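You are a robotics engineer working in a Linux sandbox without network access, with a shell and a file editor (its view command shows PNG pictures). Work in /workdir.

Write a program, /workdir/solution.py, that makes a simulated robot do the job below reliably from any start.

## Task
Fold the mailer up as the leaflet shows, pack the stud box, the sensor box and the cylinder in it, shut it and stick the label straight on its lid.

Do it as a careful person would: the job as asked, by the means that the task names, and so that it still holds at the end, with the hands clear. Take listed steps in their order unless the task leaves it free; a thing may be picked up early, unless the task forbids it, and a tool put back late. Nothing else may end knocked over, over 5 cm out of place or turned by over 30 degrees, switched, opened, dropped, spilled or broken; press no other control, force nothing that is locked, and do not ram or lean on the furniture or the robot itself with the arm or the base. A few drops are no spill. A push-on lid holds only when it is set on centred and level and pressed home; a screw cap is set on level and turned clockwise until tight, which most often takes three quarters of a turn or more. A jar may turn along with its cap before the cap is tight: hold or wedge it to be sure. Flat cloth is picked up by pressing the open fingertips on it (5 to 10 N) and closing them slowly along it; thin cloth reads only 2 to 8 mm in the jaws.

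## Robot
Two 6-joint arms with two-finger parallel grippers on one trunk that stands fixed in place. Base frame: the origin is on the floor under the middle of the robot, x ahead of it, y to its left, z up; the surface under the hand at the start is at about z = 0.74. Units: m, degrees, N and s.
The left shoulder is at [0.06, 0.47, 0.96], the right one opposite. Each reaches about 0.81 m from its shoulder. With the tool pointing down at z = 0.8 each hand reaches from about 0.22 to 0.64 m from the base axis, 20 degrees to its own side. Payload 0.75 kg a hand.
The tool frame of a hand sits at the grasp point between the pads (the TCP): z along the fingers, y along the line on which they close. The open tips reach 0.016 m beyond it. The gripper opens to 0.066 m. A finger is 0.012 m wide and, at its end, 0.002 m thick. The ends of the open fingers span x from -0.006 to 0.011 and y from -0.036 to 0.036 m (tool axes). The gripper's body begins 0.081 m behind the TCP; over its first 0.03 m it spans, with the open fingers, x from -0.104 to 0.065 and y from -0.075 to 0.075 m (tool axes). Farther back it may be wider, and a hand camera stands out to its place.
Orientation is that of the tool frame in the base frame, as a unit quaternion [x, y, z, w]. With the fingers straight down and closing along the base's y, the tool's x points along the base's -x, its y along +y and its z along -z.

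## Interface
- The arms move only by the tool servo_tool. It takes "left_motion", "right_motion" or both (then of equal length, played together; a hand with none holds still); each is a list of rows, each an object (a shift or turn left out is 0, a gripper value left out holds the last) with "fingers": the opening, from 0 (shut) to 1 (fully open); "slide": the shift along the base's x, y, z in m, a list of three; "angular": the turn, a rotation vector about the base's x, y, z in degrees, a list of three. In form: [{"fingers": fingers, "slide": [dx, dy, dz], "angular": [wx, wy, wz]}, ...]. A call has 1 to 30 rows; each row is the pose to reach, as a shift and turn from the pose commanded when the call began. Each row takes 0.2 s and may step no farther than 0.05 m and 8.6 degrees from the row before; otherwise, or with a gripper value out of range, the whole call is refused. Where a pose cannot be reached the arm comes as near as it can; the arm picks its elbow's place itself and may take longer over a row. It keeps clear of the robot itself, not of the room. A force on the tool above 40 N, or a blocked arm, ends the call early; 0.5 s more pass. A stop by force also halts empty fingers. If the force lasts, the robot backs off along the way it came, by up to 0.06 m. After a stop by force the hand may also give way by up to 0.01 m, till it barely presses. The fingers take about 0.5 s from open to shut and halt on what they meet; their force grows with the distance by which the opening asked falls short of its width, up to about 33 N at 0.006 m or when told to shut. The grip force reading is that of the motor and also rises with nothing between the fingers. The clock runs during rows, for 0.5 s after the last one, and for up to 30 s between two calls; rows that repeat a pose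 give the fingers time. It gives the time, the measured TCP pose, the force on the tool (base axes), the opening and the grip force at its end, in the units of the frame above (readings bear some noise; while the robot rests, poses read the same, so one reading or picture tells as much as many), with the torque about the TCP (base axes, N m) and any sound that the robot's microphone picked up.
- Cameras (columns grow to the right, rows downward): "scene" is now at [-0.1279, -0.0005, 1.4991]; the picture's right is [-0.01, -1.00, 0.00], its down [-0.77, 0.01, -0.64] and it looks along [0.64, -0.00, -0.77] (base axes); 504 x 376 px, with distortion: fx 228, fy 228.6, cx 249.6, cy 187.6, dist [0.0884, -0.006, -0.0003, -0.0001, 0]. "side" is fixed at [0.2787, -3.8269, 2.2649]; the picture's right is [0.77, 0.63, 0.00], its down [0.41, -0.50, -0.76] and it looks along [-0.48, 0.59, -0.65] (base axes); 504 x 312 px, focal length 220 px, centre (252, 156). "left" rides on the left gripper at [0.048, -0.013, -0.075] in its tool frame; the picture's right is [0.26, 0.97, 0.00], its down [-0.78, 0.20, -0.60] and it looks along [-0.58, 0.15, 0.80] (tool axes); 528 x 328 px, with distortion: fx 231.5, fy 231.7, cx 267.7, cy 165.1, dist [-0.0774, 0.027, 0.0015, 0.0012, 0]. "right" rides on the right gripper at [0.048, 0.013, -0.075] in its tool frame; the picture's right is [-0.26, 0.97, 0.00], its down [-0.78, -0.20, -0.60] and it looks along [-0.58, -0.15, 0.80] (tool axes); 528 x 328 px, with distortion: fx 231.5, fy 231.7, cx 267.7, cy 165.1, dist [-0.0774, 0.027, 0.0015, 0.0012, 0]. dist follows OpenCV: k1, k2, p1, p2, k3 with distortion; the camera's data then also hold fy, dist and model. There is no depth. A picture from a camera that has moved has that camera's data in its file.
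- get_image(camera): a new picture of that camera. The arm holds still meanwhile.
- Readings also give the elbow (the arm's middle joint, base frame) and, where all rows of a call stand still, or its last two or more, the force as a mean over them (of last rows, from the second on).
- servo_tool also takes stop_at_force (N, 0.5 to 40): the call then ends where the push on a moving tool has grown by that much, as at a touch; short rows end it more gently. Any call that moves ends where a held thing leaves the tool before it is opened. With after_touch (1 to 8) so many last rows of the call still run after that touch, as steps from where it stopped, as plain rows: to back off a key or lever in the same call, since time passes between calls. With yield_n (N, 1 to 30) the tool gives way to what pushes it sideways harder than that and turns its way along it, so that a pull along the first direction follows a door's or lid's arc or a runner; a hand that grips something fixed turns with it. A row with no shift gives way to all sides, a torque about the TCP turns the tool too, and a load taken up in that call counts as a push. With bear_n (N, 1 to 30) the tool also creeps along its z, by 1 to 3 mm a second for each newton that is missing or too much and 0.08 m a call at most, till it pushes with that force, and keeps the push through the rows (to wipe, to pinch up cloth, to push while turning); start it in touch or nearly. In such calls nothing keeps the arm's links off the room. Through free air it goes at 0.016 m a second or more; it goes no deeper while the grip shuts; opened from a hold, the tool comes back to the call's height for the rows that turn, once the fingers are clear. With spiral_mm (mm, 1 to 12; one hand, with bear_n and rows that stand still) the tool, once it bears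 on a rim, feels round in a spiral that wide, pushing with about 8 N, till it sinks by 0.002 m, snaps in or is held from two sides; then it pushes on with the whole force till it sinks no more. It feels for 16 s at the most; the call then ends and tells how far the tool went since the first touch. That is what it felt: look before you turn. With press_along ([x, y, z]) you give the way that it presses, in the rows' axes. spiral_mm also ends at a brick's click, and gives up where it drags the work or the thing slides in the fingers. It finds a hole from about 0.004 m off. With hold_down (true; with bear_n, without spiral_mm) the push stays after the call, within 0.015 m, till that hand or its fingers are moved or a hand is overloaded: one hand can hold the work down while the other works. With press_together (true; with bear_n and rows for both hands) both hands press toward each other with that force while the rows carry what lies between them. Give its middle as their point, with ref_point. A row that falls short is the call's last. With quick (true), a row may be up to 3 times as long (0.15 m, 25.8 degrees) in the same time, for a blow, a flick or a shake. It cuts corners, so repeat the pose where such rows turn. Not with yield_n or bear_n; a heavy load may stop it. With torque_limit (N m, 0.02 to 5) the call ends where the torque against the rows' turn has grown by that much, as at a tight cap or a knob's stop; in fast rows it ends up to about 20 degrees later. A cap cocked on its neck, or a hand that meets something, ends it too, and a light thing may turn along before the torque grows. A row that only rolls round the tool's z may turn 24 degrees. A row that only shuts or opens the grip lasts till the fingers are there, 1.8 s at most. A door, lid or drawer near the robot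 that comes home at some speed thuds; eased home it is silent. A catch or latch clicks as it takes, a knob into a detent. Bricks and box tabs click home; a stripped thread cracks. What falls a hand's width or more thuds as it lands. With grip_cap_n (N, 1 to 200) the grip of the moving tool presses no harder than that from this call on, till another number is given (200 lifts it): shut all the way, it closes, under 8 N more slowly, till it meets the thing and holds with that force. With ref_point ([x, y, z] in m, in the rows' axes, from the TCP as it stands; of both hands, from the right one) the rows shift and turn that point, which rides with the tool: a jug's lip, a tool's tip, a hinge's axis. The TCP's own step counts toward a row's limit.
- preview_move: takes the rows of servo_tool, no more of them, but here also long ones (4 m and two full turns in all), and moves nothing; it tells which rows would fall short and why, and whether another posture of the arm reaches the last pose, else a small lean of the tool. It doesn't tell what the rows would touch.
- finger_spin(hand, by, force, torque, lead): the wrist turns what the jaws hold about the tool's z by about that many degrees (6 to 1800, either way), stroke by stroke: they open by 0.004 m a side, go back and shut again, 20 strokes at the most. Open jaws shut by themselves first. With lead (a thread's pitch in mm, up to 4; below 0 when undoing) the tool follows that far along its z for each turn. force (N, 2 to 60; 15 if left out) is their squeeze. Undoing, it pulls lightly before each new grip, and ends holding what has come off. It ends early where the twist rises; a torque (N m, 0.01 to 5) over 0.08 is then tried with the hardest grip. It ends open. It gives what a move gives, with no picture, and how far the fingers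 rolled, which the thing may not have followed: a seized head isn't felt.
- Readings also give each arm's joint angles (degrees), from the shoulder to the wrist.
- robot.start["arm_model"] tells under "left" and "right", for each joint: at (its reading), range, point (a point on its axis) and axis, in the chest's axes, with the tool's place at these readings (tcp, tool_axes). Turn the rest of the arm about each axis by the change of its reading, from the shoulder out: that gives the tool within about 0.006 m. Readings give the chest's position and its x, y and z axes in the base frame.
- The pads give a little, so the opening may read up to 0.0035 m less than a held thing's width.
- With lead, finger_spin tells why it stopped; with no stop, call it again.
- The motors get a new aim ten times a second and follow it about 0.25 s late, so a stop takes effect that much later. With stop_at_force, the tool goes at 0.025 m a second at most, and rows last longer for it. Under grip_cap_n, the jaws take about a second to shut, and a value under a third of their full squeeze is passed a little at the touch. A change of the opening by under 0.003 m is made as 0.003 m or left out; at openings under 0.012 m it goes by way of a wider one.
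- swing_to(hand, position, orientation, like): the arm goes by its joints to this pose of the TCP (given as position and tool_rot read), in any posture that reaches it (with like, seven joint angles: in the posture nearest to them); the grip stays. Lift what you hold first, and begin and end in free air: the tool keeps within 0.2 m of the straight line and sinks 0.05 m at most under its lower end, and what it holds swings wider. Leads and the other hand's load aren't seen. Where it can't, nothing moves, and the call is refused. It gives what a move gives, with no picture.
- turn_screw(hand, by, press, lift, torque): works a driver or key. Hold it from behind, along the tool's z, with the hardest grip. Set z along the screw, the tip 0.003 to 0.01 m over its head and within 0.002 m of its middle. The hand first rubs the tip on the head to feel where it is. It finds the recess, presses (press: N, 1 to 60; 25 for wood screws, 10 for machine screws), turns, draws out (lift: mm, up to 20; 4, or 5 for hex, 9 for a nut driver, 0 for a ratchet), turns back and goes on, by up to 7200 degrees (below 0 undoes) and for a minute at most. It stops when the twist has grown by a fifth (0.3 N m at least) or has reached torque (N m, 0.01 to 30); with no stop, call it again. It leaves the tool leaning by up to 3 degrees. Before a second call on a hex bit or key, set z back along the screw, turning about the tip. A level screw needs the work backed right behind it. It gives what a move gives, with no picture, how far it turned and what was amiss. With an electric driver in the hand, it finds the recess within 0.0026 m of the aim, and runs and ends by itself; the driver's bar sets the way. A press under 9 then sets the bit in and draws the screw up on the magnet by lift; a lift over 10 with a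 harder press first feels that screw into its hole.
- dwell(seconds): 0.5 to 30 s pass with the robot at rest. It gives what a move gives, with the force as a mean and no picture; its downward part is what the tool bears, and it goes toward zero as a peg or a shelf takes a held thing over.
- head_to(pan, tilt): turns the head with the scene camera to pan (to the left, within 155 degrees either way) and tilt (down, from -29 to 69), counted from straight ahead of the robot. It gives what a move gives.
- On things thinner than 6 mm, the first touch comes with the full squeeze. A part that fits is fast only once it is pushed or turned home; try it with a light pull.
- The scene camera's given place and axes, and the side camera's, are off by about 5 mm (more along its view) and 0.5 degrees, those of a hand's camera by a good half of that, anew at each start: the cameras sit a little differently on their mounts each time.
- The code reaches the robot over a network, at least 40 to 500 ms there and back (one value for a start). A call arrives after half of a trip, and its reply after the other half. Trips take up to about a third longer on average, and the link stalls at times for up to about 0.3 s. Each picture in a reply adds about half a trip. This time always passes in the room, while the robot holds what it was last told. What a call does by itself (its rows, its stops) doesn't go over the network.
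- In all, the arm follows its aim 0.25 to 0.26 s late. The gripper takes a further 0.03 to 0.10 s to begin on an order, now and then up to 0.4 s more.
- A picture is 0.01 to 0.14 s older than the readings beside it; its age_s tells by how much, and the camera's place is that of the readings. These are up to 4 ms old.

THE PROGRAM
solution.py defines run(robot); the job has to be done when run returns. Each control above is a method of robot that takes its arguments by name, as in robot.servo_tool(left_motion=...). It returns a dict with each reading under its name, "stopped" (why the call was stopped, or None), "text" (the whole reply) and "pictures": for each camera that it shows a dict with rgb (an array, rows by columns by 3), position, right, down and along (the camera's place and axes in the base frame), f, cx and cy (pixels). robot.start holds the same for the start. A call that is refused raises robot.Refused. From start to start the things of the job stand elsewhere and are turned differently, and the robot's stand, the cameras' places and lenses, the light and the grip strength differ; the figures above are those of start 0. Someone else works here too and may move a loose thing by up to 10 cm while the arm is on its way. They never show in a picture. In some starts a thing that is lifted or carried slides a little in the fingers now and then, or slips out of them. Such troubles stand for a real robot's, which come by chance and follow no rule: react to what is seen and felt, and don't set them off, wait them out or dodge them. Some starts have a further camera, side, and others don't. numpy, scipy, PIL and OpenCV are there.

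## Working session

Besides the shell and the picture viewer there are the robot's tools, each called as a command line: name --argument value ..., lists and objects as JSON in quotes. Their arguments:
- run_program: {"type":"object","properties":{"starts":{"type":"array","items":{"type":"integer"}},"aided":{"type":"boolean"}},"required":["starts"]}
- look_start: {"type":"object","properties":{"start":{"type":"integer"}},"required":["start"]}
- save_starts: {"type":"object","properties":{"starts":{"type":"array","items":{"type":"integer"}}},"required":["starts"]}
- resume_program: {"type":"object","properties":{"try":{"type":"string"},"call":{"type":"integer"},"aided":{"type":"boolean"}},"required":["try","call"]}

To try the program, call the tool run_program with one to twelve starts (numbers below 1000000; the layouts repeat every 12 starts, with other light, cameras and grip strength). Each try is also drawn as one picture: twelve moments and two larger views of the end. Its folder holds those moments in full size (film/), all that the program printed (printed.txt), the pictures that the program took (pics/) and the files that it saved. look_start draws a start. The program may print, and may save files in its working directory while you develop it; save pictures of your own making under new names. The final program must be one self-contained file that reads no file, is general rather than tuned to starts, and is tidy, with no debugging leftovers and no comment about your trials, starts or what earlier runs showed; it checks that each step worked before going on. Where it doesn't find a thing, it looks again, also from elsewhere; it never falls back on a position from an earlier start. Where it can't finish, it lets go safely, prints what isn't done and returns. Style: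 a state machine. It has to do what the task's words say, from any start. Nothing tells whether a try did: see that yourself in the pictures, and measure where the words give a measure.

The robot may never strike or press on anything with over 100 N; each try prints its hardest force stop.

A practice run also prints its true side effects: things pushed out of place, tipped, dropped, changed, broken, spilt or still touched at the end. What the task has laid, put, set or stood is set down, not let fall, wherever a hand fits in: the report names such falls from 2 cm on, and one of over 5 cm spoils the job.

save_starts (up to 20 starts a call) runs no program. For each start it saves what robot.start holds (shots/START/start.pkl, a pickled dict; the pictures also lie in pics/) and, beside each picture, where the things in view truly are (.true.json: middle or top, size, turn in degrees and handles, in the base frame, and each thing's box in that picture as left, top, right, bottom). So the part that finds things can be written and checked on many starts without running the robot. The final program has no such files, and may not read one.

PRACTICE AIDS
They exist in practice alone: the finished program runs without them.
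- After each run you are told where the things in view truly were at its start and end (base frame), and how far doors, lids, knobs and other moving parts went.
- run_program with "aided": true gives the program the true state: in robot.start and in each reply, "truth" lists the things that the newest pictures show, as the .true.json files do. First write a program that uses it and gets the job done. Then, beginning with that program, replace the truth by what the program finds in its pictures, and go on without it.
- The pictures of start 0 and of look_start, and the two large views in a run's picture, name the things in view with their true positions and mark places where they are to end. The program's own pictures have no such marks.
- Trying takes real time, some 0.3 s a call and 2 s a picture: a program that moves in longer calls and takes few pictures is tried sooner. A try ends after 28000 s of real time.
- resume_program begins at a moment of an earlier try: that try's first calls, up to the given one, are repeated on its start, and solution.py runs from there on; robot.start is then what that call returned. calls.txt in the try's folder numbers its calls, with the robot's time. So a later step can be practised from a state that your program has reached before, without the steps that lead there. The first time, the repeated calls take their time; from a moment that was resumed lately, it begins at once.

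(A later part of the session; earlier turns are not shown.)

```bash
cd /workdir && cat src/10_base.py src/20_arm.py src/25_box.py
```

```text
import re

import numpy as np
import cv2
from scipy.ndimage import map_coordinates
from scipy.optimize import least_squares
from scipy.spatial.transform import Rotation

SIDES = ('left', 'right')
SIGN = {'left': 1, 'right': -1}
MM = 0.001
TABLE = 0.74                                  # height of the bench top
DOWN = np.diag([-1.0, 1.0, -1.0])             # tool axes with the fingers straight down
TIP = np.array([3.3, 0.0, 16.0]) * MM         # middle of the fingertips in the tool frame
FULL_OPENING = 0.066


class Trouble(Exception):
    """A step that cannot be finished."""


def rot(axis, degrees):
    return spin(np.radians(degrees) * np.eye(3)['xyz'.index(axis)])


def spin(vector):
    return cv2.Rodrigues(np.asarray(vector, float))[0]


def unspin(matrix):
    return Rotation.from_matrix(matrix).as_rotvec()


def unit(v):
    v = np.asarray(v, float)
    return v / (np.linalg.norm(v, axis=-1, keepdims=True) + 1e-12)


def wrap(degrees, period=360):
    return (degrees + period / 2) % period - period / 2


def attitude(yaw, lean_x=0.0, lean_y=0.0):
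    """Tool axes: fingers down, turned by yaw, the wrist leaning toward +x and +y (degrees)."""
    return spin(np.radians([-lean_y, lean_x, 0.0])) @ rot('z', yaw) @ DOWN


def pointing(along, camera_side):
    """Tool axes with the fingers along one direction and the hand camera toward another."""
    z = unit(along)
    y = unit(np.cross(z, camera_side))
    return np.array([np.cross(y, z), y, z]).T


def polar(centre, outward, radius, degrees):
    """A point on an upright circle; the angle counts upward from the level direction outward."""
    a = np.radians(degrees)
    return np.asarray(centre, float) + radius * (np.cos(a) * np.r_[outward, 0] + [0, 0, np.sin(a)])


class Place:
    """A frame on the bench top. Its own coordinates are in mm."""

    def __init__(self, x, y, angle):
        self.x, self.y, self.angle = x, y, angle
        self.origin, self.R = np.array([x, y, TABLE]), rot('z', angle)

    def world(self, local):
        return np.asarray(local, float) * MM @ self.R.T + self.origin

    def local(self, world):
        return (np.asarray(world) - self.origin) @ self.R / MM

    def pose(self, point, axes, at=TIP):
        """The TCP pose that puts the tool's point `at` on a local point, with local tool axes."""
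        R = self.R @ axes
        return self.world(point) - R @ at, R

    def shifted(self, dx, dy, turn):
        return Place(self.x + dx, self.y + dy, self.angle + turn)

    def __repr__(self):
        return '(%.4f, %.4f, %.1f)' % (self.x, self.y, self.angle)


# ---------------------------------------------------------------- arms

CAMERA_AT = {'left': np.array([48.0, -13.0, -75.0]) * MM, 'right': np.array([48.0, 13.0, -75.0]) * MM}
CAMERA_AXES = {'left': Rotation.from_matrix([[0.2555, -0.7753, -0.5776], [0.9668, 0.2052, 0.1521],
                                             [0.0, -0.5973, 0.802]]).as_matrix()}
CAMERA_AXES['right'] = np.diag([1, -1, 1]) @ CAMERA_AXES['left'] @ np.diag([-1, 1, 1])
JOINTS = [0, 1, 3, 4, 5, 6]
# Joint behaviour in radians; the terms "per lever" scale with the hand's lever arm about the joint.
STICTION = np.radians([0.18, 0.40, 0.42, 0.17, 0.25, 0.20])
STICTION_PER_LEVER = np.radians([0, 1.4, 0, 0, 0, 0])
SAG_PER_LEVER = np.radians([0, 2.9, 1.1, 1.0, 1.0, 0])
FLEX_PER_LEVER = np.radians([0, 0.2, 1.7, 1.0, 0, 0])
STIFFNESS = np.array([134.0, 300.0, 400.0, 53.0, 110.0, 15.0])     # N m per radian
REVERSAL = np.radians([0.06, 0.08, 0.10, 0.15, 0.15, 0.2])


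class Arm:
    """One arm: its kinematics, its calibration and what it was last told."""

    def __init__(self, start, side):
        model = start['arm_model'][side]
        chest = np.array(start['chest position'])
        self.side = side
        self.zero = np.radians(np.array(model['at'])[JOINTS])
        self.limits = np.radians(np.array(model['range'])[JOINTS])
        self.points = np.array(model['point'])[JOINTS] + chest
        self.axes = unit(np.array(model['axis'])[JOINTS])
        self.tcp = np.array(model['tcp']) + chest
        self.tool = Rotation.from_matrix(np.array(model['tool_axes']).T).as_matrix()
        self.cal = np.zeros(15)               # joint offsets, camera shift, camera turn, base shift
        self.read(start)
        self.goal = self.q.copy()             # motor angles that are wanted
        self.slack = np.zeros(6)              # -1..1: the side on which each joint's friction is taken up
        self.load = np.zeros(3)               # the force that the fingertips are to bear on the work
        self.sent = self.aim(self.goal)

    def read(self, reply):
        side = self.side
        q = np.radians(np.array(reply[side + '_joint angles'])[JOINTS])
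        self.q = self.solve(np.array(reply[side + '_position']),
                            Rotation.from_quat(reply[side + '_tool_rot']).as_matrix(), q, true=False)[0]
        self.width = reply[side + '_grip_width']
        self.force = np.array(reply[side + '_contact_force'])

    def chain(self, q):
        """TCP position, tool axes and Jacobian of the ideal arm."""
        R, t, axes, points = np.eye(3), np.zeros(3), [], []
        for axis, point, turn in zip(self.axes, self.points, q - self.zero):
            axes.append(R @ axis)
            points.append(R @ point + t)
            step = spin(axis * turn)
            t = t + R @ (point - step @ point)
            R = R @ step
        p, axes = R @ self.tcp + t, np.array(axes)
        return p, R @ self.tool, np.vstack([np.cross(axes, p - np.array(points)).T, axes.T])

    def levers(self, q):
        _, R, J = self.chain(q)
        return -(J[:3] + np.cross(J[3:].T, -0.12 * R[:, 2]).T)[2]

    def pose(self, q=None, cal=None):
        """The true TCP pose at given motor angles (by default, where the arm is)."""
        q = self.q if q is None else q
        cal = self.cal if cal is None else cal
        p, R, _ = self.chain(q + cal[:6] - FLEX_PER_LEVER * self.levers(q))
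        return p + cal[12:15], R

    def camera(self, q=None, cal=None):
        cal = self.cal if cal is None else cal
        p, R = self.pose(q, cal)
        return p + R @ (CAMERA_AT[self.side] + cal[6:9]), R @ CAMERA_AXES[self.side] @ spin(cal[9:12])

    def tip(self, at=TIP):
        p, R = self.pose()
        return p + R @ at

    def solve(self, p, R, q, true=True):
        """Motor angles for a pose, and whether the arm can take them."""
        if true:
            p, q = p - self.cal[12:15], q + self.cal[:6]
        for _ in range(40):
            p0, R0, J = self.chain(q)
            error = np.r_[p - p0, unspin(R @ R0.T)]
            if np.abs(error).max() < 1e-5:
                break
            step = np.linalg.solve(J.T @ J + 1e-6 * np.eye(6), J.T @ error)
            q = q + step * min(1.0, 0.3 / np.abs(step).max())
        if true:
            q = q - self.cal[:6] + FLEX_PER_LEVER * self.levers(q - self.cal[:6])
        inside = np.all(q > self.limits[:, 0] + 0.05) and np.all(q < self.limits[:, 1] - 0.05)
        return q, bool(np.abs(error).max() < 1e-3 and inside and q[2] > np.radians(22))

    def natural(self, p, R):
        """A first guess of the motor angles for a pose: elbow up, forearm rolled as little as it can be."""
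        wrist = p - 0.2 * R[:, 2] - self.points[1]
        heading = np.arctan2(wrist[1], wrist[0])
        q = np.array([heading * np.sign(self.axes[0][2]), 0.3, 1.7, 0.0, 0.0, 0.0])
        for _ in range(12):
            at, axes, J = self.chain(q)
            J = J[:3, :3] + np.cross(J[3:, :3].T, -0.2 * axes[:, 2]).T
            q[:3] += np.clip(np.linalg.lstsq(J, wrist + self.points[1] - at + 0.2 * axes[:, 2], rcond=1e-3)[0], -0.4, 0.4)
        _, axes, J = self.chain(q)
        along, across = J[3:, 3], J[3:, 4]
        forward = along * np.sign(along @ axes[:, 2])
        bend = np.cross(forward, R[:, 2])
        q[3] = np.arctan2(np.cross(across, bend) @ along, across @ bend)
        q[4] = np.arctan2(np.linalg.norm(bend), forward @ R[:, 2])
        _, axes, J = self.chain(q)
        q[5] = np.arctan2(np.cross(axes[:, 0], R[:, 0]) @ J[3:, 5], axes[:, 0] @ R[:, 0])
        return q

    def aim(self, q):
        """The pose to command so that the joints come to q against sag, friction and the load."""
        levers = self.levers(q)
        _, R, J = self.chain(q)
        bend = (J[:3] + np.cross(J[3:].T, R @ TIP).T).T @ self.load / STIFFNESS
        friction = self.slack * (STICTION + STICTION_PER_LEVER * np.abs(levers))
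        return self.chain(q - SAG_PER_LEVER * levers + friction + bend)[:2]

    def advance(self, q, load):
        """Takes q as the next goal and gives the pose to command for it."""
        self.slack = np.clip(self.slack + (q - self.goal) / REVERSAL, -1, 1)
        self.goal, self.load = q, load
        return self.aim(q)

    def rebase(self):
        """In free air: takes the measured angles as the ones that the present command leads to."""
        self.goal, self.load = self.q.copy(), np.zeros(3)
        self.sent = self.aim(self.q)

    def miss(self):
        """How far the fingertips are from their goal, as a vector."""
        p, R = self.pose(self.goal)
        return self.tip() - p - R @ TIP


class Hands:
    """Moves both arms along paths of true TCP poses."""

    def __init__(self, robot):
        self.robot = robot
        self.arms = {side: Arm(robot.start, side) for side in SIDES}
        self.reply = robot.start
        self.clicks = 0

    def __getitem__(self, side):
        return self.arms[side]

    def take(self, reply):
        self.reply = reply
        self.clicks += sum(line.count('click') for line in reply['text'].split('\n') if line.startswith('heard'))
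        for arm in self.arms.values():
            arm.read(reply)

    def trace(self, side, poses, speed):
        """Motor angles, one set a row, along straight lines through the poses."""
        arm = self.arms[side]
        q, (p0, R0), rows = arm.goal, arm.pose(arm.goal), []
        for p, R in poses:
            turn, a, b = unspin(R @ R0.T), p0 + R0 @ TIP, p + R @ TIP
            n = int(max(np.linalg.norm(b - a) / (0.2 * speed), np.degrees(np.linalg.norm(turn)) / 5.5)) + 1
            for f in np.arange(1, n + 1) / n:
                Rf = spin(turn * f) @ R0
                q, fine = arm.solve(a + (b - a) * f - Rf @ TIP, Rf, q)
                if not fine:
                    raise Trouble('the %s hand cannot reach %s' % (side, np.round(p, 3)))
                rows.append(q)
            p0, R0 = p, R
        return rows

    def move(self, paths, speed=0.12, fingers=None, **options):
        """paths: for each moving hand its poses. fingers: for each hand the opening in m."""
        self.play({side: self.trace(side, poses, speed) for side, poses in paths.items()}, fingers, **options)

    def play(self, plans, fingers=None, load=None, **options):
        """plans: for each moving hand its motor angles. load: the force, or forces in turn, that it is to bear."""
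        fingers = fingers or {}
        plans = {**{side: [self.arms[side].goal] for side in fingers}, **plans}
        count = max(map(len, plans.values()))
        aims = [{} for _ in range(count)]
        for side, plan in plans.items():
            arm = self.arms[side]
            marks = np.vstack([arm.load, arm.load if load is None else load])
            widths = np.atleast_1d(fingers.get(side, np.nan))
            for i, aim in enumerate(aims):
                force = np.array([np.interp((i + 1) / count, np.linspace(0, 1, len(marks)), m) for m in marks.T])
                aim[side] = (*arm.advance(plan[-(-(i + 1) * len(plan) // count) - 1], force), widths[min(i, len(widths) - 1)])
        aims.append(aims[-1])
        while aims:
            aims = aims[self.send(aims, **options):]

    def send(self, aims, carrying=False, **options):
        """Sends as many aims (pose and opening, by hand) as fit into one call. Gives the number that are done."""
        first = last = {side: self.arms[side].sent for side in aims[0]}
        call, source = {side + '_motion': [] for side in first}, []
        for i, aim in enumerate(aims):
            ways = {s: (aim[s][0] - last[s][0], unspin(aim[s][1] @ last[s][1].T)) for s in aim}
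            parts = max(int(max(np.linalg.norm(shift) / 0.045, np.linalg.norm(turn) / 0.14)) + 1 for shift, turn in ways.values())
            if len(source) + parts > 30:
                break
            for side, (shift, turn) in ways.items():
                for f in np.arange(1, parts + 1) / parts:
                    row = {'slide': (last[side][0] + f * shift - first[side][0]).tolist(),
                           'angular': np.degrees(unspin(spin(f * turn) @ last[side][1] @ first[side][1].T)).tolist()}
                    if np.isfinite(aim[side][2]):
                        row['fingers'] = float(np.clip(aim[side][2] / FULL_OPENING, 0, 1))
                    call[side + '_motion'].append(row)
                self.arms[side].sent = aim[side][:2]
            source, last = source + [i] * parts, aim
        self.take(self.robot.servo_tool(**call, **options))
        stopped = self.reply['stopped'] or 'out of reach' * ('approached as far' in self.reply['text'])
        if not stopped:
            return source[-1] + 1
        goals = {side: self.arms[side].goal for side in first}
        for side in first:
            self.arms[side].slack[:] = 0
            self.arms[side].rebase()
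        row = re.search(r'row (\d+)', stopped)
        if 'left the tool' in stopped and row and not carrying:
            for side in first:
                self.arms[side].goal = goals[side]
            return min(source[min(int(row[1]), len(source)) - 1], len(aims) - 1)
        raise Trouble('a move was cut short (%s)' % stopped)

    def go(self, side, *poses, speed=0.12, fingers=None, **options):
        self.move({side: poses}, speed, None if fingers is None else {side: fingers}, **options)

    def swing(self, poses, fingers=None):
        """Goes by the joints to one pose for each hand; for long ways through free air."""
        plans = {}
        for side, (p, R) in poses.items():
            arm = self.arms[side]
            q, fine = arm.solve(p, R, arm.natural(p, R))
            if not fine:
                raise Trouble('the %s hand cannot reach %s' % (side, np.round(p, 3)))
            n = int(max(np.abs(q - arm.goal) / np.radians([4, 4, 6, 7, 7, 7]))) + 1
            plans[side] = [arm.goal + (q - arm.goal) * f for f in np.arange(1, n + 1) / n]
        self.play(plans, fingers)

    def settle(self, side, within=1.2 * MM, tries=3):
        """In free air: corrects the arm till its fingertips are on their goal."""
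        arm = self.arms[side]
        goal = arm.goal
        for _ in range(tries):
            if np.linalg.norm(arm.miss()) < within:
                break
            arm.rebase()
            self.play({side: [goal]})
        arm.rebase()

    def press(self, side, force):
        """From a pose that just touches: bears on the work with a force (base axes), without sliding."""
        self.play({side: [self.arms[side].goal] * 3}, load=force)

    def insist(self, side, most, tries=2):
        """Against a springy load: aims beyond the goal, by `most` at the most, till the fingertips get there."""
        arm = self.arms[side]
        (p, R), extra = arm.pose(arm.goal), np.zeros(3)
        for _ in range(tries):
            extra += p + R @ TIP - arm.tip()
            extra *= min(1.0, most / np.linalg.norm(extra))
            self.go(side, (p + extra, R), speed=0.06)

    def grip(self, side, width, rows=0, **options):
        """Sets the opening: at once, or little by little over so many rows."""
        arm = self.arms[side]
        self.play({side: [arm.goal] * max(rows, 3)}, {side: np.linspace(arm.width, width, rows + 1)[1:] if rows else width},
                  **options)

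    def dwell(self, seconds):
        self.take(self.robot.dwell(seconds=seconds))

    def shoot(self, camera):
        picture = self.robot.get_image(camera=camera)['pictures'][camera]
        return View(picture, self.arms.get(camera))


# ---------------------------------------------------------------- the mailer

def mirrored(half):
    return list(half) + [(x, -y) for x, y in half[::-1]]


def panel_table():
    """For each panel: its parent, a point on its crease, the crease's axis, and its outline on the flat blank."""
    panels = {'floor': (None, (0, 0), (0, 0), mirrored([(-56.5, 98.2), (56.5, 98.2)])),
              'front': ('floor', (-56.5, 0), (0, 1), mirrored([(-56.5, 95), (-119.5, 95)])),
              'back': ('floor', (56.5, 0), (0, -1), mirrored([(56.5, 95), (119.5, 95)])),
              'lid': ('back', (119.5, 0), (0, -1), mirrored([(119.5, 87), (229.5, 87)])),
              'flap': ('lid', (229.5, 0), (0, -1), mirrored([(229.5, 83), (270, 83), (283, 77), (288.7, 64)]))}
    ear = [(60, 95), (60, 147.5), (103, 147.5), (117, 122), (117, 95)]
    for side, s in SIGN.items():
        for name, parent, outline in (
                ('outer', 'floor', [(-58, 98.2), (-58, 161.3), (58, 161.3), (58, 98.2)]),
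                ('top', side + ' outer', [(-55, 161.3), (-55, 168.1), (55, 168.1), (55, 161.3)]),
                ('inner', side + ' top', [(-54.5, 168.1), (-52.5, 230), (52.5, 230), (54.5, 168.1)]),
                ('front ear', 'front', [(-x, y) for x, y in ear]),
                ('back ear', 'back', ear),
                ('wing', 'lid', [(121, 87), (127, 103.5), (136.5, 117.5), (150, 130.5), (169, 141), (204.5, 141),
                                 (223.5, 87)])):
            panels[side + ' ' + name] = (parent, (0, s * outline[0][1]), (s, 0), [(x, s * y) for x, y in outline])
    return panels


PANELS = panel_table()
CARD = 3.0                                    # thickness of the card in mm; the creases lie in its middle


def panel_frames(folds):
    """For each panel the turn and shift that take its points on the flat blank to where they are folded to."""
    frames = {'floor': (np.eye(3), np.zeros(3))}
    for name, (parent, point, axis, _) in PANELS.items():
        if parent:
            R, t = frames[parent]
            turn, point = spin(np.radians(folds.get(name, 0.0)) * np.r_[axis, 0]), np.r_[point, CARD / 2]
            frames[name] = (R @ turn, R @ (point - turn @ point) + t)
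    return frames


def on_panel(name, folds, x, y, lift=0.0):
    """Where a point of the flat blank is once folded; lift counts from the middle of the card to its upper face."""
    R, t = panel_frames(folds)[name]
    return R @ [x, y, CARD / 2 + lift] + t
```

```bash
cd /workdir && cat src/50_hand.py src/60_fold.py dev/harness.py dev/e20.py
```

```text
# ---------------------------------------------------------------- a hand at the mailer

NO_LOAD = np.zeros(3)
OUTWARD = np.array([0.0, 1.0])


def pad(axes, toward, opening):
    """The tip of the pad, in the tool frame, of the finger that lies toward a direction."""
    return TIP + [0, np.sign(axes[:, 1] @ np.r_[toward, 0][:3]) * opening * MM / 2, 0]


class Hand:
    """One hand, moved in the frame of a thing: in mm, and mirrored so that Y points to the hand's own side."""

    def __init__(self, hands, side, thing):
        self.hands, self.side, self.thing, self.arm = hands, side, thing, hands[side]
        self.mirror = np.diag([1.0, SIGN[side], 1.0])

    def pose(self, point, axes, at=TIP):
        return self.thing.place.pose(self.mirror @ point, self.mirror @ axes @ self.mirror, self.mirror @ at)

    def where(self, at=TIP):
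        return self.mirror @ self.thing.place.local(self.arm.tip(self.mirror @ at))

    def axes(self):
        return self.mirror @ self.thing.place.R.T @ self.arm.pose(self.arm.goal)[1] @ self.mirror

    def opening(self):
        return self.arm.width / MM

    def force(self, load):
        return None if load is None else np.asarray(load, float) @ self.mirror @ self.thing.place.R.T

    def go(self, *steps, at=TIP, load=None, opening=None, speed=120, **options):
        """Moves the tool's point `at` through (point, tool axes) steps, bearing a load or loads in turn."""
        self.hands.go(self.side, *[self.pose(point, axes, at) for point, axes in steps], speed=speed * MM,
                      fingers=None if opening is None else opening * MM, load=self.force(load), **options)

    def shift(self, *shifts, **options):
        """Moves through shifts from where the fingertips are, without turning."""
        point, axes = self.where(), self.axes()
        self.go(*[(point + shift, axes) for shift in shifts], **options)

    def sweep(self, *steps, speed=60, load=None, **options):
        """Moves through (point, tool axes, opening) steps, with the fingers keeping pace."""
        first, plan, widths = self.arm.goal, [], [self.arm.width]
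        for point, axes, opening in steps:
            rows = self.hands.trace(self.side, [self.pose(point, axes)], speed * MM)
            plan, self.arm.goal = plan + rows, rows[-1]
            widths += list(np.linspace(widths[-1], opening * MM, len(rows) + 1)[1:])
        self.arm.goal = first
        self.hands.play({self.side: plan}, {self.side: widths[1:]}, self.force(load), **options)

    def swing(self, point, axes, opening, at=TIP):
        self.hands.swing({self.side: self.pose(point, axes, at)}, {self.side: opening * MM})

    def grip(self, opening, cap=200, rows=0):
        self.hands.grip(self.side, opening * MM, rows, grip_cap_n=cap)

    def settle(self):
        self.hands.settle(self.side)

    def press(self, load):
        self.hands.press(self.side, self.force(load))

    def relax(self):
        """Takes the load off where the hand is."""
        self.hands.play({self.side: [self.arm.q.copy()]}, load=NO_LOAD)

    def pin(self, x, y, axes, opening, force=10.0):
        """Pins the card to the bench with the fingertips."""
        self.go(([x, y, 30], axes), ([x, y, 12], axes), opening=opening)
        self.settle()
        self.go(([x, y, CARD + 1], axes), speed=30)
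        self.press([0, 0, -force])

    def let_go(self, height):
        self.relax()
        self.shift([0, 0, 8], [0, 0, height])

    def catch_edge(self, edge, outward, axes, opening, down=4, push=4):
        """Sets a fingertip on the bench beside an edge of the card and slides it against that edge."""
        edge, out, at = np.r_[edge, 0], np.r_[outward, 0], pad(axes, outward, opening)
        self.go((edge + 5 * out + [0, 0, 8], axes), at=at, opening=opening)
        self.settle()
        self.go((edge + 5 * out, axes), at=at, speed=20, load=[NO_LOAD, [0, 0, -down]])
        self.go((edge - 2 * out, axes), at=at, speed=12, load=-push * out - [0, 0, down])


# ---------------------------------------------------------------- folding the side walls

def on_inner_wall(outer, rolled, depth):
    """A point on the far face of the left inner wall, `depth` from its crease; `rolled` is both upper creases' sum."""
    top = min(0.7 * rolled, 90)
    return on_panel('left inner', {'left outer': outer, 'left top': top, 'left inner': rolled - top}, 0, 168.1 + depth, -2)


def fold_ear(hand, end, wall, wall_pushed):
    """Bends an ear far inward with the shut fingers, so that it stays in."""
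    s, name = (1 if end == 'back' else -1), 'left %s ear' % end

    def touch(angle):
        folds = {end: np.interp(angle, [-20, 50, 120], [wall, *wall_pushed]), name: angle}
        return (on_panel(name, folds, s * 90, 135, -5),
                attitude(-90, np.interp(angle, [0, 60, 150], [-12 * (s < 0), 0, -8 * s]), 35))

    point, axes = touch(-35)
    hand.go((point + [0, 0, 50], axes), (point, axes), opening=0)
    hand.go(*[touch(a) for a in (-20, 0, 20, 40, 60, 75, 90, 105, 120, 130, 140, 152)], speed=80)
    hand.hands.dwell(3)
    point, axes = touch(65)
    hand.go(*[touch(a) for a in (130, 110, 90, 70)], (point + [0, 40, 25], axes), (point + [0, 45, 50], axes))


def astride(lean=0):
    """Tool axes for a finger on either side of a side wall, with the wrist leaning outward and away from the lid."""
    return rot('y', -12) @ attitude(0, 0, lean)


SIDE_FOOT = np.array([0, 98.2, CARD / 2])        # the creases of the left side wall on the flat blank
SIDE_RIDGE = np.array([0, 168.1, CARD / 2])


def lift_inner_wall(hand):
    """Catches the rim of a flat inner wall and bends it up, so that it stays clear of the bench."""
    axes, centre, angles = attitude(0, 0, 11), SIDE_RIDGE - [0, 1.5, 0], range(4, 81, 4)
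    at = pad(axes, OUTWARD, 42)
    hand.go(([0, 230, 60], axes), at=at, opening=42)
    hand.catch_edge([0, 230], OUTWARD, axes, 42)
    hand.go(*[(polar(centre, OUTWARD, 60.5, a), axes) for a in angles], at=at, speed=80,
            load=[polar(NO_LOAD, OUTWARD, -5, a) + polar(NO_LOAD, OUTWARD, 2, a + 90) for a in angles])
    hand.go(*[(polar(centre, OUTWARD, r, a), axes) for r, a in ((62, 65), (66, 50), (85, 48))], at=at, load=[NO_LOAD] * 5)


def pinch_inner_wall(hand, angle):
    """Takes the lifted inner wall by its faces."""
    axes, point = astride(25), polar(SIDE_RIDGE, OUTWARD, 35, angle)
    hand.go((point - 50 * axes[:, 2], axes), (point, axes), opening=44)
    hand.sweep((polar(SIDE_RIDGE, OUTWARD, 35, 65), axes, 0), speed=15)


def crease_side_wall(hand):
    """Stands the side up by the pinched inner wall, then clamps the top strip and bends the crease under it."""
    hand.go(*[(polar(polar(SIDE_FOOT, OUTWARD, 69, a), OUTWARD, 35, 65 + a / 3.6), astride(25 - a / 3.6))
              for a in range(10, 91, 10)], speed=70)
    hand.grip(0, cap=4)
    hand.go(([0, 98, 63], astride()), speed=40, load=[[0, 0, -6]] * 6)
    hand.grip(0)
    hand.go(*[(polar(SIDE_FOOT, OUTWARD, 63, a), astride(lean)) for a, lean in
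              ((75, -3), (60, -6), (45, -9), (30, -12), (12, -15), (30, -12), (45, -9), (60, -6), (75, -3), (88, 0),
               (70, 5), (50, 10))], speed=70, load=[NO_LOAD] * 12)
    hand.grip(44)
    hand.shift(-85 * astride(10)[:, 2])


def roll_side_wall(hand):
    """One finger pushes the inner wall up and over while the other backs the outer wall."""
    def touch(outer, rolled, depth, lean, opening=None):
        axes, inner = astride(lean), on_inner_wall(outer, rolled, depth)
        opening = (100.2 - inner[1]) / axes[1, 1] if opening is None else opening
        return inner + axes[:, 1] * opening / 2, axes, opening

    point, axes, _ = touch(45, 50, 24, 30, 20)
    hand.go((point + [0, 35, 60], axes), (point + [0, 35, 0], axes), opening=20)
    hand.sweep(*[touch(*step) for step in ((45, 50, 24, 30, 20), (60, 54, 24, 30, 30), (75, 58, 24, 30, 45), (88, 64, 24, 30, 50),
                                           (90, 76, 26, 30, 46), (90, 90, 29, 28), (90, 105, 32, 22), (90, 120, 34, 14),
                                           (90, 135, 37, 7), (90, 148, 42, 0))])


def squeeze_side_wall(hand):
    """Squeezes the double wall low down, which brings its tabs over their slots."""
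    hand.sweep(([0, 83, 17], astride(), 36), speed=30)
    hand.sweep(([0, 95, 17], astride(), 0), speed=12)


# ================= development harness
import pickle, os, time
np.set_printoptions(precision=1, suppress=True, linewidth=200)
SHORT={'back wall':'B','front wall':'F','lid':'lid','outer wall':'o','wall top':'t','inner wall':'i','back ear':'be','front ear':'fe','lid wing':'w'}
MUTE=[]
class Spy:
    def __init__(s,robot,n=0): s.r=robot; s.start=robot.start; s.Refused=robot.Refused; s.n=n; s.truth=robot.start.get('truth'); s.log=[]
    def __getattr__(s,k):
        f=getattr(s.r,k)
        def g(**kw):
            s.n+=1; r=f(**kw); s.truth=r.get('truth',s.truth)
            if 'text' in r:
                for l in r['text'].split('\n'):
                    if not l.startswith(('left_','right_','chest','head','time','taken','truth')) and 'allow a turn' not in l: print('   [%d] %s'%(s.n,l[:170]))
            return r
        return g
def true_place(spy):
    for t in spy.truth or []:
        if t['name']=='mailer': return Place(t['centre'][0],t['centre'][1],t['yaw']+90)
def angles(spy):
    o={}
    for t in spy.truth or []:
        if 'now' in t:
            n=t['name'][7:]; p=''
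            if n.startswith(('left','right')): p=n[0].upper(); n=n.split(' ',1)[1]
            o[p+SHORT.get(n,n)]=t['now']
    return o
def tell(H,place,tag='',sides=SIDES):
    spy=H.robot; m=[t for t in spy.truth or [] if t['name']=='mailer']
    s=''
    if m: s='m(%.0f,%.0f,%.0f,a%.0f,t%.0f)'%(*place.local(m[0]['centre']),m[0]['yaw']+90-place.angle,m[0]['tilt'])
    print('%d %s'%(spy.n,tag),s,' '.join('%s=%.0f'%kv for kv in sorted(angles(spy).items()) if abs(kv[1])>=1.5 and kv[0] not in MUTE),'|',
          ' '.join('%s(%.0f,%.0f,%.0f)e(%.0f,%.0f,%.0f)f(%.0f,%.0f,%.0f)w%.0f'%(h[0],*place.local(H[h].tip()),*(H[h].miss()@place.R*1000),*(H[h].force@place.R),H[h].width*1000) for h in sides))
def save(name,H,**kw):
    pickle.dump(dict(n=H.robot.n,arms={h:vars(a) for h,a in H.arms.items()},kw={k:(('P',v.x,v.y,v.angle) if isinstance(v,Place) else v) for k,v in kw.items()}),open('ck_%s.pkl'%name,'wb'))
    print('checkpoint',name,'at call',H.robot.n)
def load(robot,path):
    d=pickle.load(open(path,'rb')); H=Hands.__new__(Hands); H.robot=Spy(robot,d['n']); H.arms={}; H.reply=robot.start; H.clicks=0
    for h,v in d['arms'].items():
        a=Arm.__new__(Arm); a.load=np.zeros(3); vars(a).update(v); H.arms[h]=a
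    return H,{k:(Place(*v[1:]) if isinstance(v,tuple) and v[0]=='P' else v) for k,v in d['kw'].items()}
def survey(H):
    H.swing({s:rest_pose(s) for s in SIDES},{s:FULL_OPENING for s in SIDES})
    for s in SIDES: H[s].rebase()
    place=find_blank(H.shoot('scene')); S=[]
    for s in SIDES:
        for p in survey_poses(s,place):
            H.swing({s:p}); H[s].rebase(); S.append((H.shoot(s),0))
        H.swing({s:rest_pose(s)}); H[s].rebase()
    out=calibrate(H.arms,S,[place],[place]); print(place,out,true_place(H.robot))
    return out[0][0]
class Thing:
    def __init__(s,place): s.place=place
def setup(robot,path,n=None):
    global H,M,L,R
    H,d=load(robot,'/workdir/runs/'+path+'.pkl'); M=Thing(d['P']); L,R=Hand(H,'left',M),Hand(H,'right',M); look()
    if n:
        H.robot.n=n
    return d
def look(): M.place=true_place(H.robot) or M.place
def T(tag,sides='lr'): tell(H,M.place,tag,[s for s in SIDES if s[0] in sides])
def ck(name): save(name,H,P=M.place)
def verbose(sides='lr'):
    """print the state after every call"""
    take=Hands.take
    def t(self,reply): take(self,reply); T('.',sides)
    Hands.take=t
def run(robot):
    setup(robot,'051_start2/ck_rears'); A=astride(0); MUTE.extend('B F Li Lo Lt Lfe Lbe Rbe Rfe lid Rw'.split())
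    for k in range(3):
        lift_inner_wall(R); T('lift','r'); look(); a=angles(H.robot); a=a.get('Ri',0)+a.get('Rt',0)
        if a>25: break
    else: return
    ck('lifted'); verbose('r'); pinch_inner_wall(R,a)
    crease_side_wall(R); look(); ck('creased'); roll_side_wall(R); squeeze_side_wall(R); ck('squeezed')
    R.grip(0,cap=7); R.go(([0,95,7],A),speed=12,load=[0,0,-16])
    R.relax(); R.grip(30); R.go(([0,95,100],A)); ck('box')
```

```bash
cd /workdir && cat src/30_view.py src/40_survey.py; cat old/src_ctx4/60_fold.py
```

```text
# ---------------------------------------------------------------- pictures

class View:
    """A picture, with the motor angles at which a hand camera took it."""

    def __init__(self, picture, arm=None):
        self.arm = arm
        self.q = None if arm is None else arm.q.copy()
        self.width = None if arm is None else arm.width
        self.lens = (picture['f'], picture.get('fy', picture['f']), picture['cx'], picture['cy'])
        self.dist = np.array(picture.get('dist', np.zeros(5)), float)
        self.given = (np.array(picture['position']), Rotation.from_matrix(
            np.array([picture['right'], picture['down'], picture['along']]).T).as_matrix())
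        self.rgb = cv2.GaussianBlur(np.asarray(picture['rgb'], np.float32), (0, 0), 0.7)
        self.gray = self.rgb.mean(2)
        self.warm = self.rgb[..., 0] - self.rgb[..., 2]
        self.tint = self.warm / (3 * self.gray + 20)
        self.camera = self.given if arm is None else arm.camera()

    def project(self, points, camera=None):
        c, R = camera or self.camera
        X = (np.asarray(points) - c) @ R
        z = np.maximum(X[..., 2], 1e-3)
        x, y = X[..., 0] / z, X[..., 1] / z
        k1, k2, p1, p2, _ = self.dist
        r2 = np.minimum(x * x + y * y, 4.0)
        g = 1 + k1 * r2 + k2 * r2 * r2
        fx, fy, cx, cy = self.lens
        return np.stack([fx * (x * g + 2 * p1 * x * y + p2 * (r2 + 2 * x * x)) + cx,
                         fy * (y * g + p1 * (r2 + 2 * y * y) + 2 * p2 * x * y) + cy], -1)

    def sample(self, image, uv):
        return map_coordinates(image, [uv[..., 1], uv[..., 0]], order=1, cval=np.nan)

    def normals(self, points, tangents, outward, camera=None):
        """Pixels of edge points and the edge's normals there, pointing outward."""
        uv = self.project(points, camera)
        t = unit(self.project(points + tangents * MM, camera) - uv)
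        n = np.stack([t[:, 1], -t[:, 0]], -1)
        return uv, n * np.sign(((self.project(points + outward * MM, camera) - uv) * n).sum(1))[:, None]

    def resample(self, points):
        uv = self.project(points).astype(np.float32)
        return cv2.remap(self.rgb, uv[..., 0], uv[..., 1], cv2.INTER_LINEAR)


def robust_step(J, r, scale, prior):
    """The step x that best makes J x = r, with outliers beyond scale, and its information matrix."""
    x = np.zeros(J.shape[1])
    for _ in range(6):
        w = 1 / (1 + ((r - J @ x) / scale) ** 2)
        A = J.T @ (J * w[:, None])
        x = np.linalg.solve(A + prior, J.T @ (w * r))
    return x, A


def polyline_samples(lines, step):
    """Points along half of a symmetric outline, mirrored too, with their outward normals."""
    points, normals = [], []
    for line in lines:
        for a, b in zip(np.array(line[:-1], float), np.array(line[1:], float)):
            n, t = max(1, int(np.linalg.norm(b - a) / step)), unit(b - a)
            for f in (np.arange(n) + 0.5) / n:
                for sign in (1, -1):
                    points.append([*(a + f * (b - a)) * [1, sign], 0])
                    normals.append([-t[1], t[0] * sign, 0])
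    return np.array(points), np.array(normals)


# The flat blank in mm: X runs toward the lid, Y to the left, from the middle of the floor panel.
BLANK_EDGES = [[(-119.5, 12), (-119.5, 93)], [(-117, 99), (-117, 122), (-103, 147.5), (-61, 147.5)],
               [(-58, 150), (-58, 161)], [(-54.5, 170), (-52.5, 230), (-42, 230)], [(-17, 230), (17, 230)],
               [(42, 230), (52.5, 230), (54.5, 170)], [(58, 161), (58, 150)],
               [(61, 147.5), (103, 147.5), (117, 122), (117, 103)],
               [(127, 103.5), (136.5, 117.5), (150, 130.5), (169, 141), (204.5, 141), (222.5, 90)],
               [(242, 83), (270, 83), (283, 77), (288.7, 64), (288.7, 0)]]
BLANK_HALF = [p for line in BLANK_EDGES[:8] for p in line] + [(120, 88)] + BLANK_EDGES[8] + BLANK_EDGES[9]
BLANK = np.array(BLANK_HALF + [(x, -y) for x, y in BLANK_HALF[::-1]], np.float32)
EDGE_POINTS, EDGE_NORMALS = polyline_samples(BLANK_EDGES, 6)


def cardness(view):
    """From +1 on brown card to -1 on the blue bench; 0 on what is dark or of another colour."""
    return np.clip((view.tint - 0.05) / 0.08, -1, 1) * np.clip((view.gray - 30) / 15, 0, 1) * (view.tint < 0.42)


def blank_edges(view, place, camera, radius):
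    """Seeks the blank's rim near where it should be. Gives its points, pixels, normals and offsets."""
    points, outward = place.world(EDGE_POINTS), EDGE_NORMALS @ place.R.T
    points[:, 2] += np.where(((camera[0] - points) * outward).sum(1) > 0, 0.5, 3.0) * MM
    uv, n = view.normals(points, np.cross(outward, [0, 0, 1]), outward, camera)
    s = np.arange(-radius - 4, radius + 4.01, 0.5)
    line = uv[:, None] + s[None, :, None] * n[:, None]
    tint, gray, warm = (view.sample(image, line) for image in (view.tint, view.gray, view.warm))
    fits = (tint[:, :-16] > 0.10) & (tint[:, 16:] < tint[:, :-16] - 0.16) & (gray[:, 16:] > 28)
    slope = np.nan_to_num(np.where(fits, warm[:, 7:-9] - warm[:, 9:-7], 0))
    near = np.clip(slope.argmax(1)[:, None] + np.arange(-2, 3), 0, slope.shape[1] - 1)
    w = np.maximum(np.take_along_axis(slope, near, 1), 0) ** 2
    offset = (w * s[8:-8][near]).sum(1) / (w.sum(1) + 1e-9)
    ok = (slope.max(1) > 3) & (((points - camera[0]) @ camera[1])[:, 2] > 0.03)
    return points[ok], uv[ok], n[ok], offset[ok]


def blank_match(view, card, place, camera):
    """How well card lies just inside, and bench just outside, the blank's rim."""
    inner, outer = (np.nan_to_num(view.sample(card, view.project(place.world(EDGE_POINTS + d * EDGE_NORMALS), camera)))
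                    for d in (-7, 7))
    return float(np.sum(inner - outer))


def fit_camera(view, place, search):
    """The true pose of a hand camera from the flat blank, its information matrix and the rim points seen."""
    c, R = view.camera
    if search:
        card, pivot = cv2.GaussianBlur(cardness(view), (0, 0), 3), view.arm.pose(view.q)[0]
        best = np.zeros(3)
        for step, n in ((2.0, 3), (0.8, 1)):
            grid = best + np.radians(step) * (np.indices((2 * n + 1,) * 3).reshape(3, -1).T - n)
            best = max(grid, key=lambda v: blank_match(view, card, place, (pivot + spin(v) @ (c - pivot), spin(v) @ R)))
        c, R = pivot + spin(best) @ (c - pivot), spin(best) @ R
    for radius in (14, 10, 6, 4, 3, 2, 2) if search else (6, 4, 2, 2):
        points, uv, n, offset = blank_edges(view, place, (c, R), radius)
        if len(points) < 25:
            return (c, R), np.zeros((6, 6)), 0
        J = np.array([((view.project(points, (c + e[:3], spin(e[3:]) @ R)) - uv) * n).sum(1) / 1e-5
                      for e in np.eye(6) * 1e-5]).T
        x, A = robust_step(J, offset, max(0.7, radius / 4), np.diag([1e4] * 3 + [300] * 3) * (3 if radius > 6 else 0.2))
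        c, R = c + x[:3], spin(x[3:]) @ R
    return (c, R), A, int(np.sum(np.abs(offset - J @ x) < 1.0))


def find_blank(view):
    """The place of the flat blank in a scene picture, or None."""
    cell = 4 * MM
    x, y = np.meshgrid(np.arange(-0.15, 0.9, cell), np.arange(-0.6, 0.75, cell), indexing='ij')
    uv = view.project(np.stack([x, y, np.full_like(x, TABLE)], -1))
    card = np.nan_to_num(view.sample(cardness(view), uv)).astype(np.float32) * (x > 0.19) * (x < 0.72)
    best = (0, None)
    for angle in range(-90, 91, 3):
        shape = np.zeros((161, 161), np.uint8)
        cv2.fillPoly(shape, [np.round((BLANK @ rot('z', angle)[:2, :2].T)[:, ::-1] / 4 + 80).astype(np.int32)], 1)
        pattern = 2.0 * shape - cv2.dilate(shape, np.ones((11, 11)))
        score = cv2.matchTemplate(card.astype(np.float32), pattern.astype(np.float32), cv2.TM_CCORR)
        i, j = np.unravel_index(score.argmax(), score.shape)
        if score[i, j] / np.abs(pattern).sum() > best[0]:
            best = (score[i, j] / np.abs(pattern).sum(), Place(x[i + 80, 0], y[0, j + 80], angle))
    return fit_blank([view], best[1], (4, 3, 2, 2))[0] if best[0] > 0.35 else None


def fit_blank(views, place, radii):
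    """Refines the place of the flat blank. Also gives the number of rim points that agree."""
    for radius in radii:
        J, r = [], []
        for view in views:
            points, uv, n, offset = blank_edges(view, place, view.camera, radius)
            arm = points - place.origin
            J.append(np.array([((view.project(points + d * 1e-5) - uv) * n).sum(1) / 1e-5
                               for d in (np.array([1, 0, 0]), np.array([0, 1, 0]), np.cross([0, 0, 1], arm))]).T)
            r.append(offset)
        J, r = np.vstack(J), np.concatenate(r)
        x, _ = robust_step(J, r, max(1.0, radius / 3), np.eye(3) * 100)
        place = place.shifted(x[0], x[1], np.degrees(x[2]))
    return place, int(np.sum(np.abs(r - J @ x) < 1.5))


# ---------------------------------------------------------------- calibration

def finger_edges():
    """Points and tangents along the outline of the open fingers as their camera sees them."""
    corners = np.array([[-9.87, 35, -9], [-1.83, 33, 15.9], [8.41, 33.1, 15.9], [13.76, 43, -9]]) * MM
    spans = (np.linspace(0, 0.92, 8), np.linspace(0.2, 0.8, 6), np.linspace(0.08, 1, 8))
    points = np.vstack([a + f[:, None] * (b - a) for a, b, f in zip(corners, corners[1:], spans)])
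    tangents = np.vstack([np.tile(unit(b - a), (len(f), 1)) for a, b, f in zip(corners, corners[1:], spans)])
    return np.vstack([points, points * [1, -1, 1]]), np.vstack([tangents, tangents * [1, -1, 1]])


def fit_mount(views):
    """How a hand camera sits on its mount, from the outline of its open fingers. Also the information matrix."""
    view, side = views[0], views[0].arm.side
    gray = np.mean([v.gray for v in views], 0)
    points, tangents = finger_edges()
    middles = np.repeat(points.reshape(2, -1, 3).mean(1), len(points) // 2, 0)
    x, prior = np.zeros(6), np.diag([1 / 0.003 ** 2] * 3 + [1 / 0.005 ** 2] * 3)

    def camera(x):
        return CAMERA_AT[side] + x[:3], CAMERA_AXES[side] @ spin(x[3:])

    for radius in (16, 10, 5, 2, 2):
        uv, n = view.normals(points, tangents, unit(points - middles), camera(x))
        s = np.arange(-radius - 1, radius + 1.01, 0.25)
        profile = np.nan_to_num(view.sample(gray, uv[:, None] + s[None, :, None] * n[:, None]))
        slope = (profile[:, 8:] - profile[:, :-8]) * (radius < 3 or profile[:, :-8] < np.median(profile[:, 0]) + 15)
        ok = slope.max(1) > 8
        J = np.array([((view.project(points, camera(x + e)) - uv) * n).sum(1) / 1e-5 for e in np.eye(6) * 1e-5]).T[ok]
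        x, A = robust_step(J, s[4:-4][slope.argmax(1)][ok] + J @ x, max(0.5, radius / 3), prior)
    return x, A + prior


CAL_SPREAD = np.r_[np.radians([1.0, 1.0, 1.0, 3.0, 3.0, 3.0]), [0.003] * 3, [0.005] * 3, [0.001] * 3]


def calibrate(arms, sightings, places, seen):
    """Fits both arms' errors, and the places at which the blank lay, to the camera poses found from it.

    sightings: (view, index of the place); seen: the places as the scene camera gave them."""
    mounts = {side: fit_mount([v for v, _ in sightings if v.arm.side == side])
              for side in SIDES if any(v.arm.side == side for v, _ in sightings)}
    for search in (True, False):
        found = []
        for view, k in sightings:
            view.camera = view.arm.camera(view.q)
            (c, R), A, count = fit_camera(view, places[k], search and not view.arm.cal.any())
            if count >= 35:
                spread = 1.5 * np.linalg.inv(A + np.eye(6)) + np.diag([0.0007 ** 2] * 3 + [0.002 ** 2] * 3)
                found.append((view, k, places[k].local(c), places[k].R.T @ R, np.linalg.inv(np.linalg.cholesky(spread))))

        def unpack(x):
            return {'left': x[:15], 'right': x[15:30]}, [s.shifted(*d) for s, d in zip(seen, x[30:].reshape(-1, 3))]

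        def errors(x):
            cals, at = unpack(x)
            out = [x[:30] / np.tile(CAL_SPREAD, 2) * np.tile([1] * 6 + [0.1] * 6 + [1] * 3, 2),
                   (x[30:].reshape(-1, 3) / [0.007, 0.007, 0.7]).ravel()]
            out += [np.linalg.cholesky(A).T @ (cals[side][6:12] - m) for side, (m, A) in mounts.items()]
            for view, k, c, R, weight in found:
                c0, R0 = view.arm.camera(view.q, cals[view.arm.side])
                out.append(weight @ np.r_[at[k].world(c) - c0, unspin(at[k].R @ R @ R0.T)])
            return np.concatenate(out)

        x = np.r_[arms['left'].cal, arms['right'].cal,
                  np.ravel([(p.x - s.x, p.y - s.y, p.angle - s.angle) for p, s in zip(places, seen)])]
        scale = np.r_[CAL_SPREAD, CAL_SPREAD, np.tile([0.005, 0.005, 0.5], len(seen))]
        fit = least_squares(errors, x, loss='soft_l1', f_scale=1.5, x_scale=scale, max_nfev=6)
        cals, places = unpack(fit.x)
        for side in mounts:
            arms[side].cal = cals[side].copy()
    return places, {side: sum(f[0].arm.side == side for f in found) for side in SIDES}, fit.cost / max(1, len(found))


# ---------------------------------------------------------------- survey

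def rest_pose(side):
    R = attitude(-20 * SIGN[side])
    return np.array([0.27, 0.43 * SIGN[side], 0.98]) - R @ TIP, R


def survey_poses(side, place):
    """Poses from which a hand camera sees much of the flat blank, with the wrist held in different ways."""
    s = SIGN[side]
    middle = Place(np.clip(place.x, 0.30, 0.36), s * max(s * place.y, -0.05), 0)
    return [middle.pose([x, s * y, z], attitude(s * yaw, 0, s * lean)) for x, y, z, yaw, lean in
            ((0, 150, 125, -90, 0), (90, 110, 105, -135, 5), (10, 110, 85, -85, 30), (0, 60, 60, -60, 15),
             (-30, 70, 80, -5, 30))]


# ---------------------------------------------------------------- folding

def pad(axes, toward, opening):
    """The tip of the pad, in the tool frame, of the finger that lies toward a local direction."""
    return TIP + [0, np.sign(axes[:, 1] @ np.r_[toward, 0][:3]) * opening / 2, 0]


class Folder:
    def __init__(self, hands, place):
        self.hands, self.place, self.folds = hands, place, {}

    def go(self, side, *steps, at=TIP, load=None, **options):
        """Moves through (local point, local tool axes) steps and gives the local point reached."""
        self.hands.go(side, *[self.place.pose(point, axes, at) for point, axes in steps],
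                      load=None if load is None else load @ self.place.R.T, **options)
        return self.place.local(self.hands[side].tip(at))

    def swing(self, side, point, axes, opening, at=TIP):
        self.hands.swing({side: self.place.pose(point, axes, at)}, {side: opening})

    def hold(self, side, x, y, axes, opening, force=10.0):
        """Pins the card to the bench with the fingertips."""
        self.go(side, ([x, y, 12], axes), fingers=opening)
        self.hands.settle(side)
        self.go(side, ([x, y, CARD + 1], axes), speed=0.03)
        self.hands.press(side, np.array([0, 0, -force]))

    def let_go(self, side, height):
        arm = self.hands[side]
        p, R = arm.pose()
        self.hands.play({side: [arm.q.copy()]}, load=np.zeros(3))
        self.hands.go(side, (p + [0, 0, 8 * MM], R), (p + [0, 0, height * MM], R))

    def catch_edge(self, side, edge, outward, axes, opening, down=4, push=4):
        """Sets a fingertip on the bench beside an edge of the card and slides it against that edge."""
        edge, out, at = np.r_[edge, 0], np.r_[outward, 0], pad(axes, outward, opening)
        self.go(side, (edge + 5 * out + [0, 0, 8], axes), at=at, fingers=opening)
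        self.hands.settle(side)
        self.go(side, (edge + 5 * out, axes), at=at, speed=0.02, load=[[0, 0, 0], [0, 0, -down]])
        self.go(side, (edge - 2 * out, axes), at=at, speed=0.012, load=-push * out - [0, 0, down])

    def drag(self, side, goal, y):
        """Slides the mailer to another place, with the open fingertips on a flat side wall."""
        start, axes = self.place, attitude(-90 * SIGN[side], 0, 15 * SIGN[side])
        self.go(side, ([0, y, 30], axes), fingers=0.064)
        self.hold(side, 0, y, axes, 0.064, 10)
        way = np.array([goal.x - start.x, goal.y - start.y, 1.2 * (goal.angle - start.angle)])
        way[:2] += 3 * MM * unit(way[:2])
        self.hands.go(side, *[start.shifted(*way * f).pose([0, y, CARD + 1], axes) for f in np.linspace(0, 1, 6)],
                      speed=0.06)
        self.let_go(side, 40)
```

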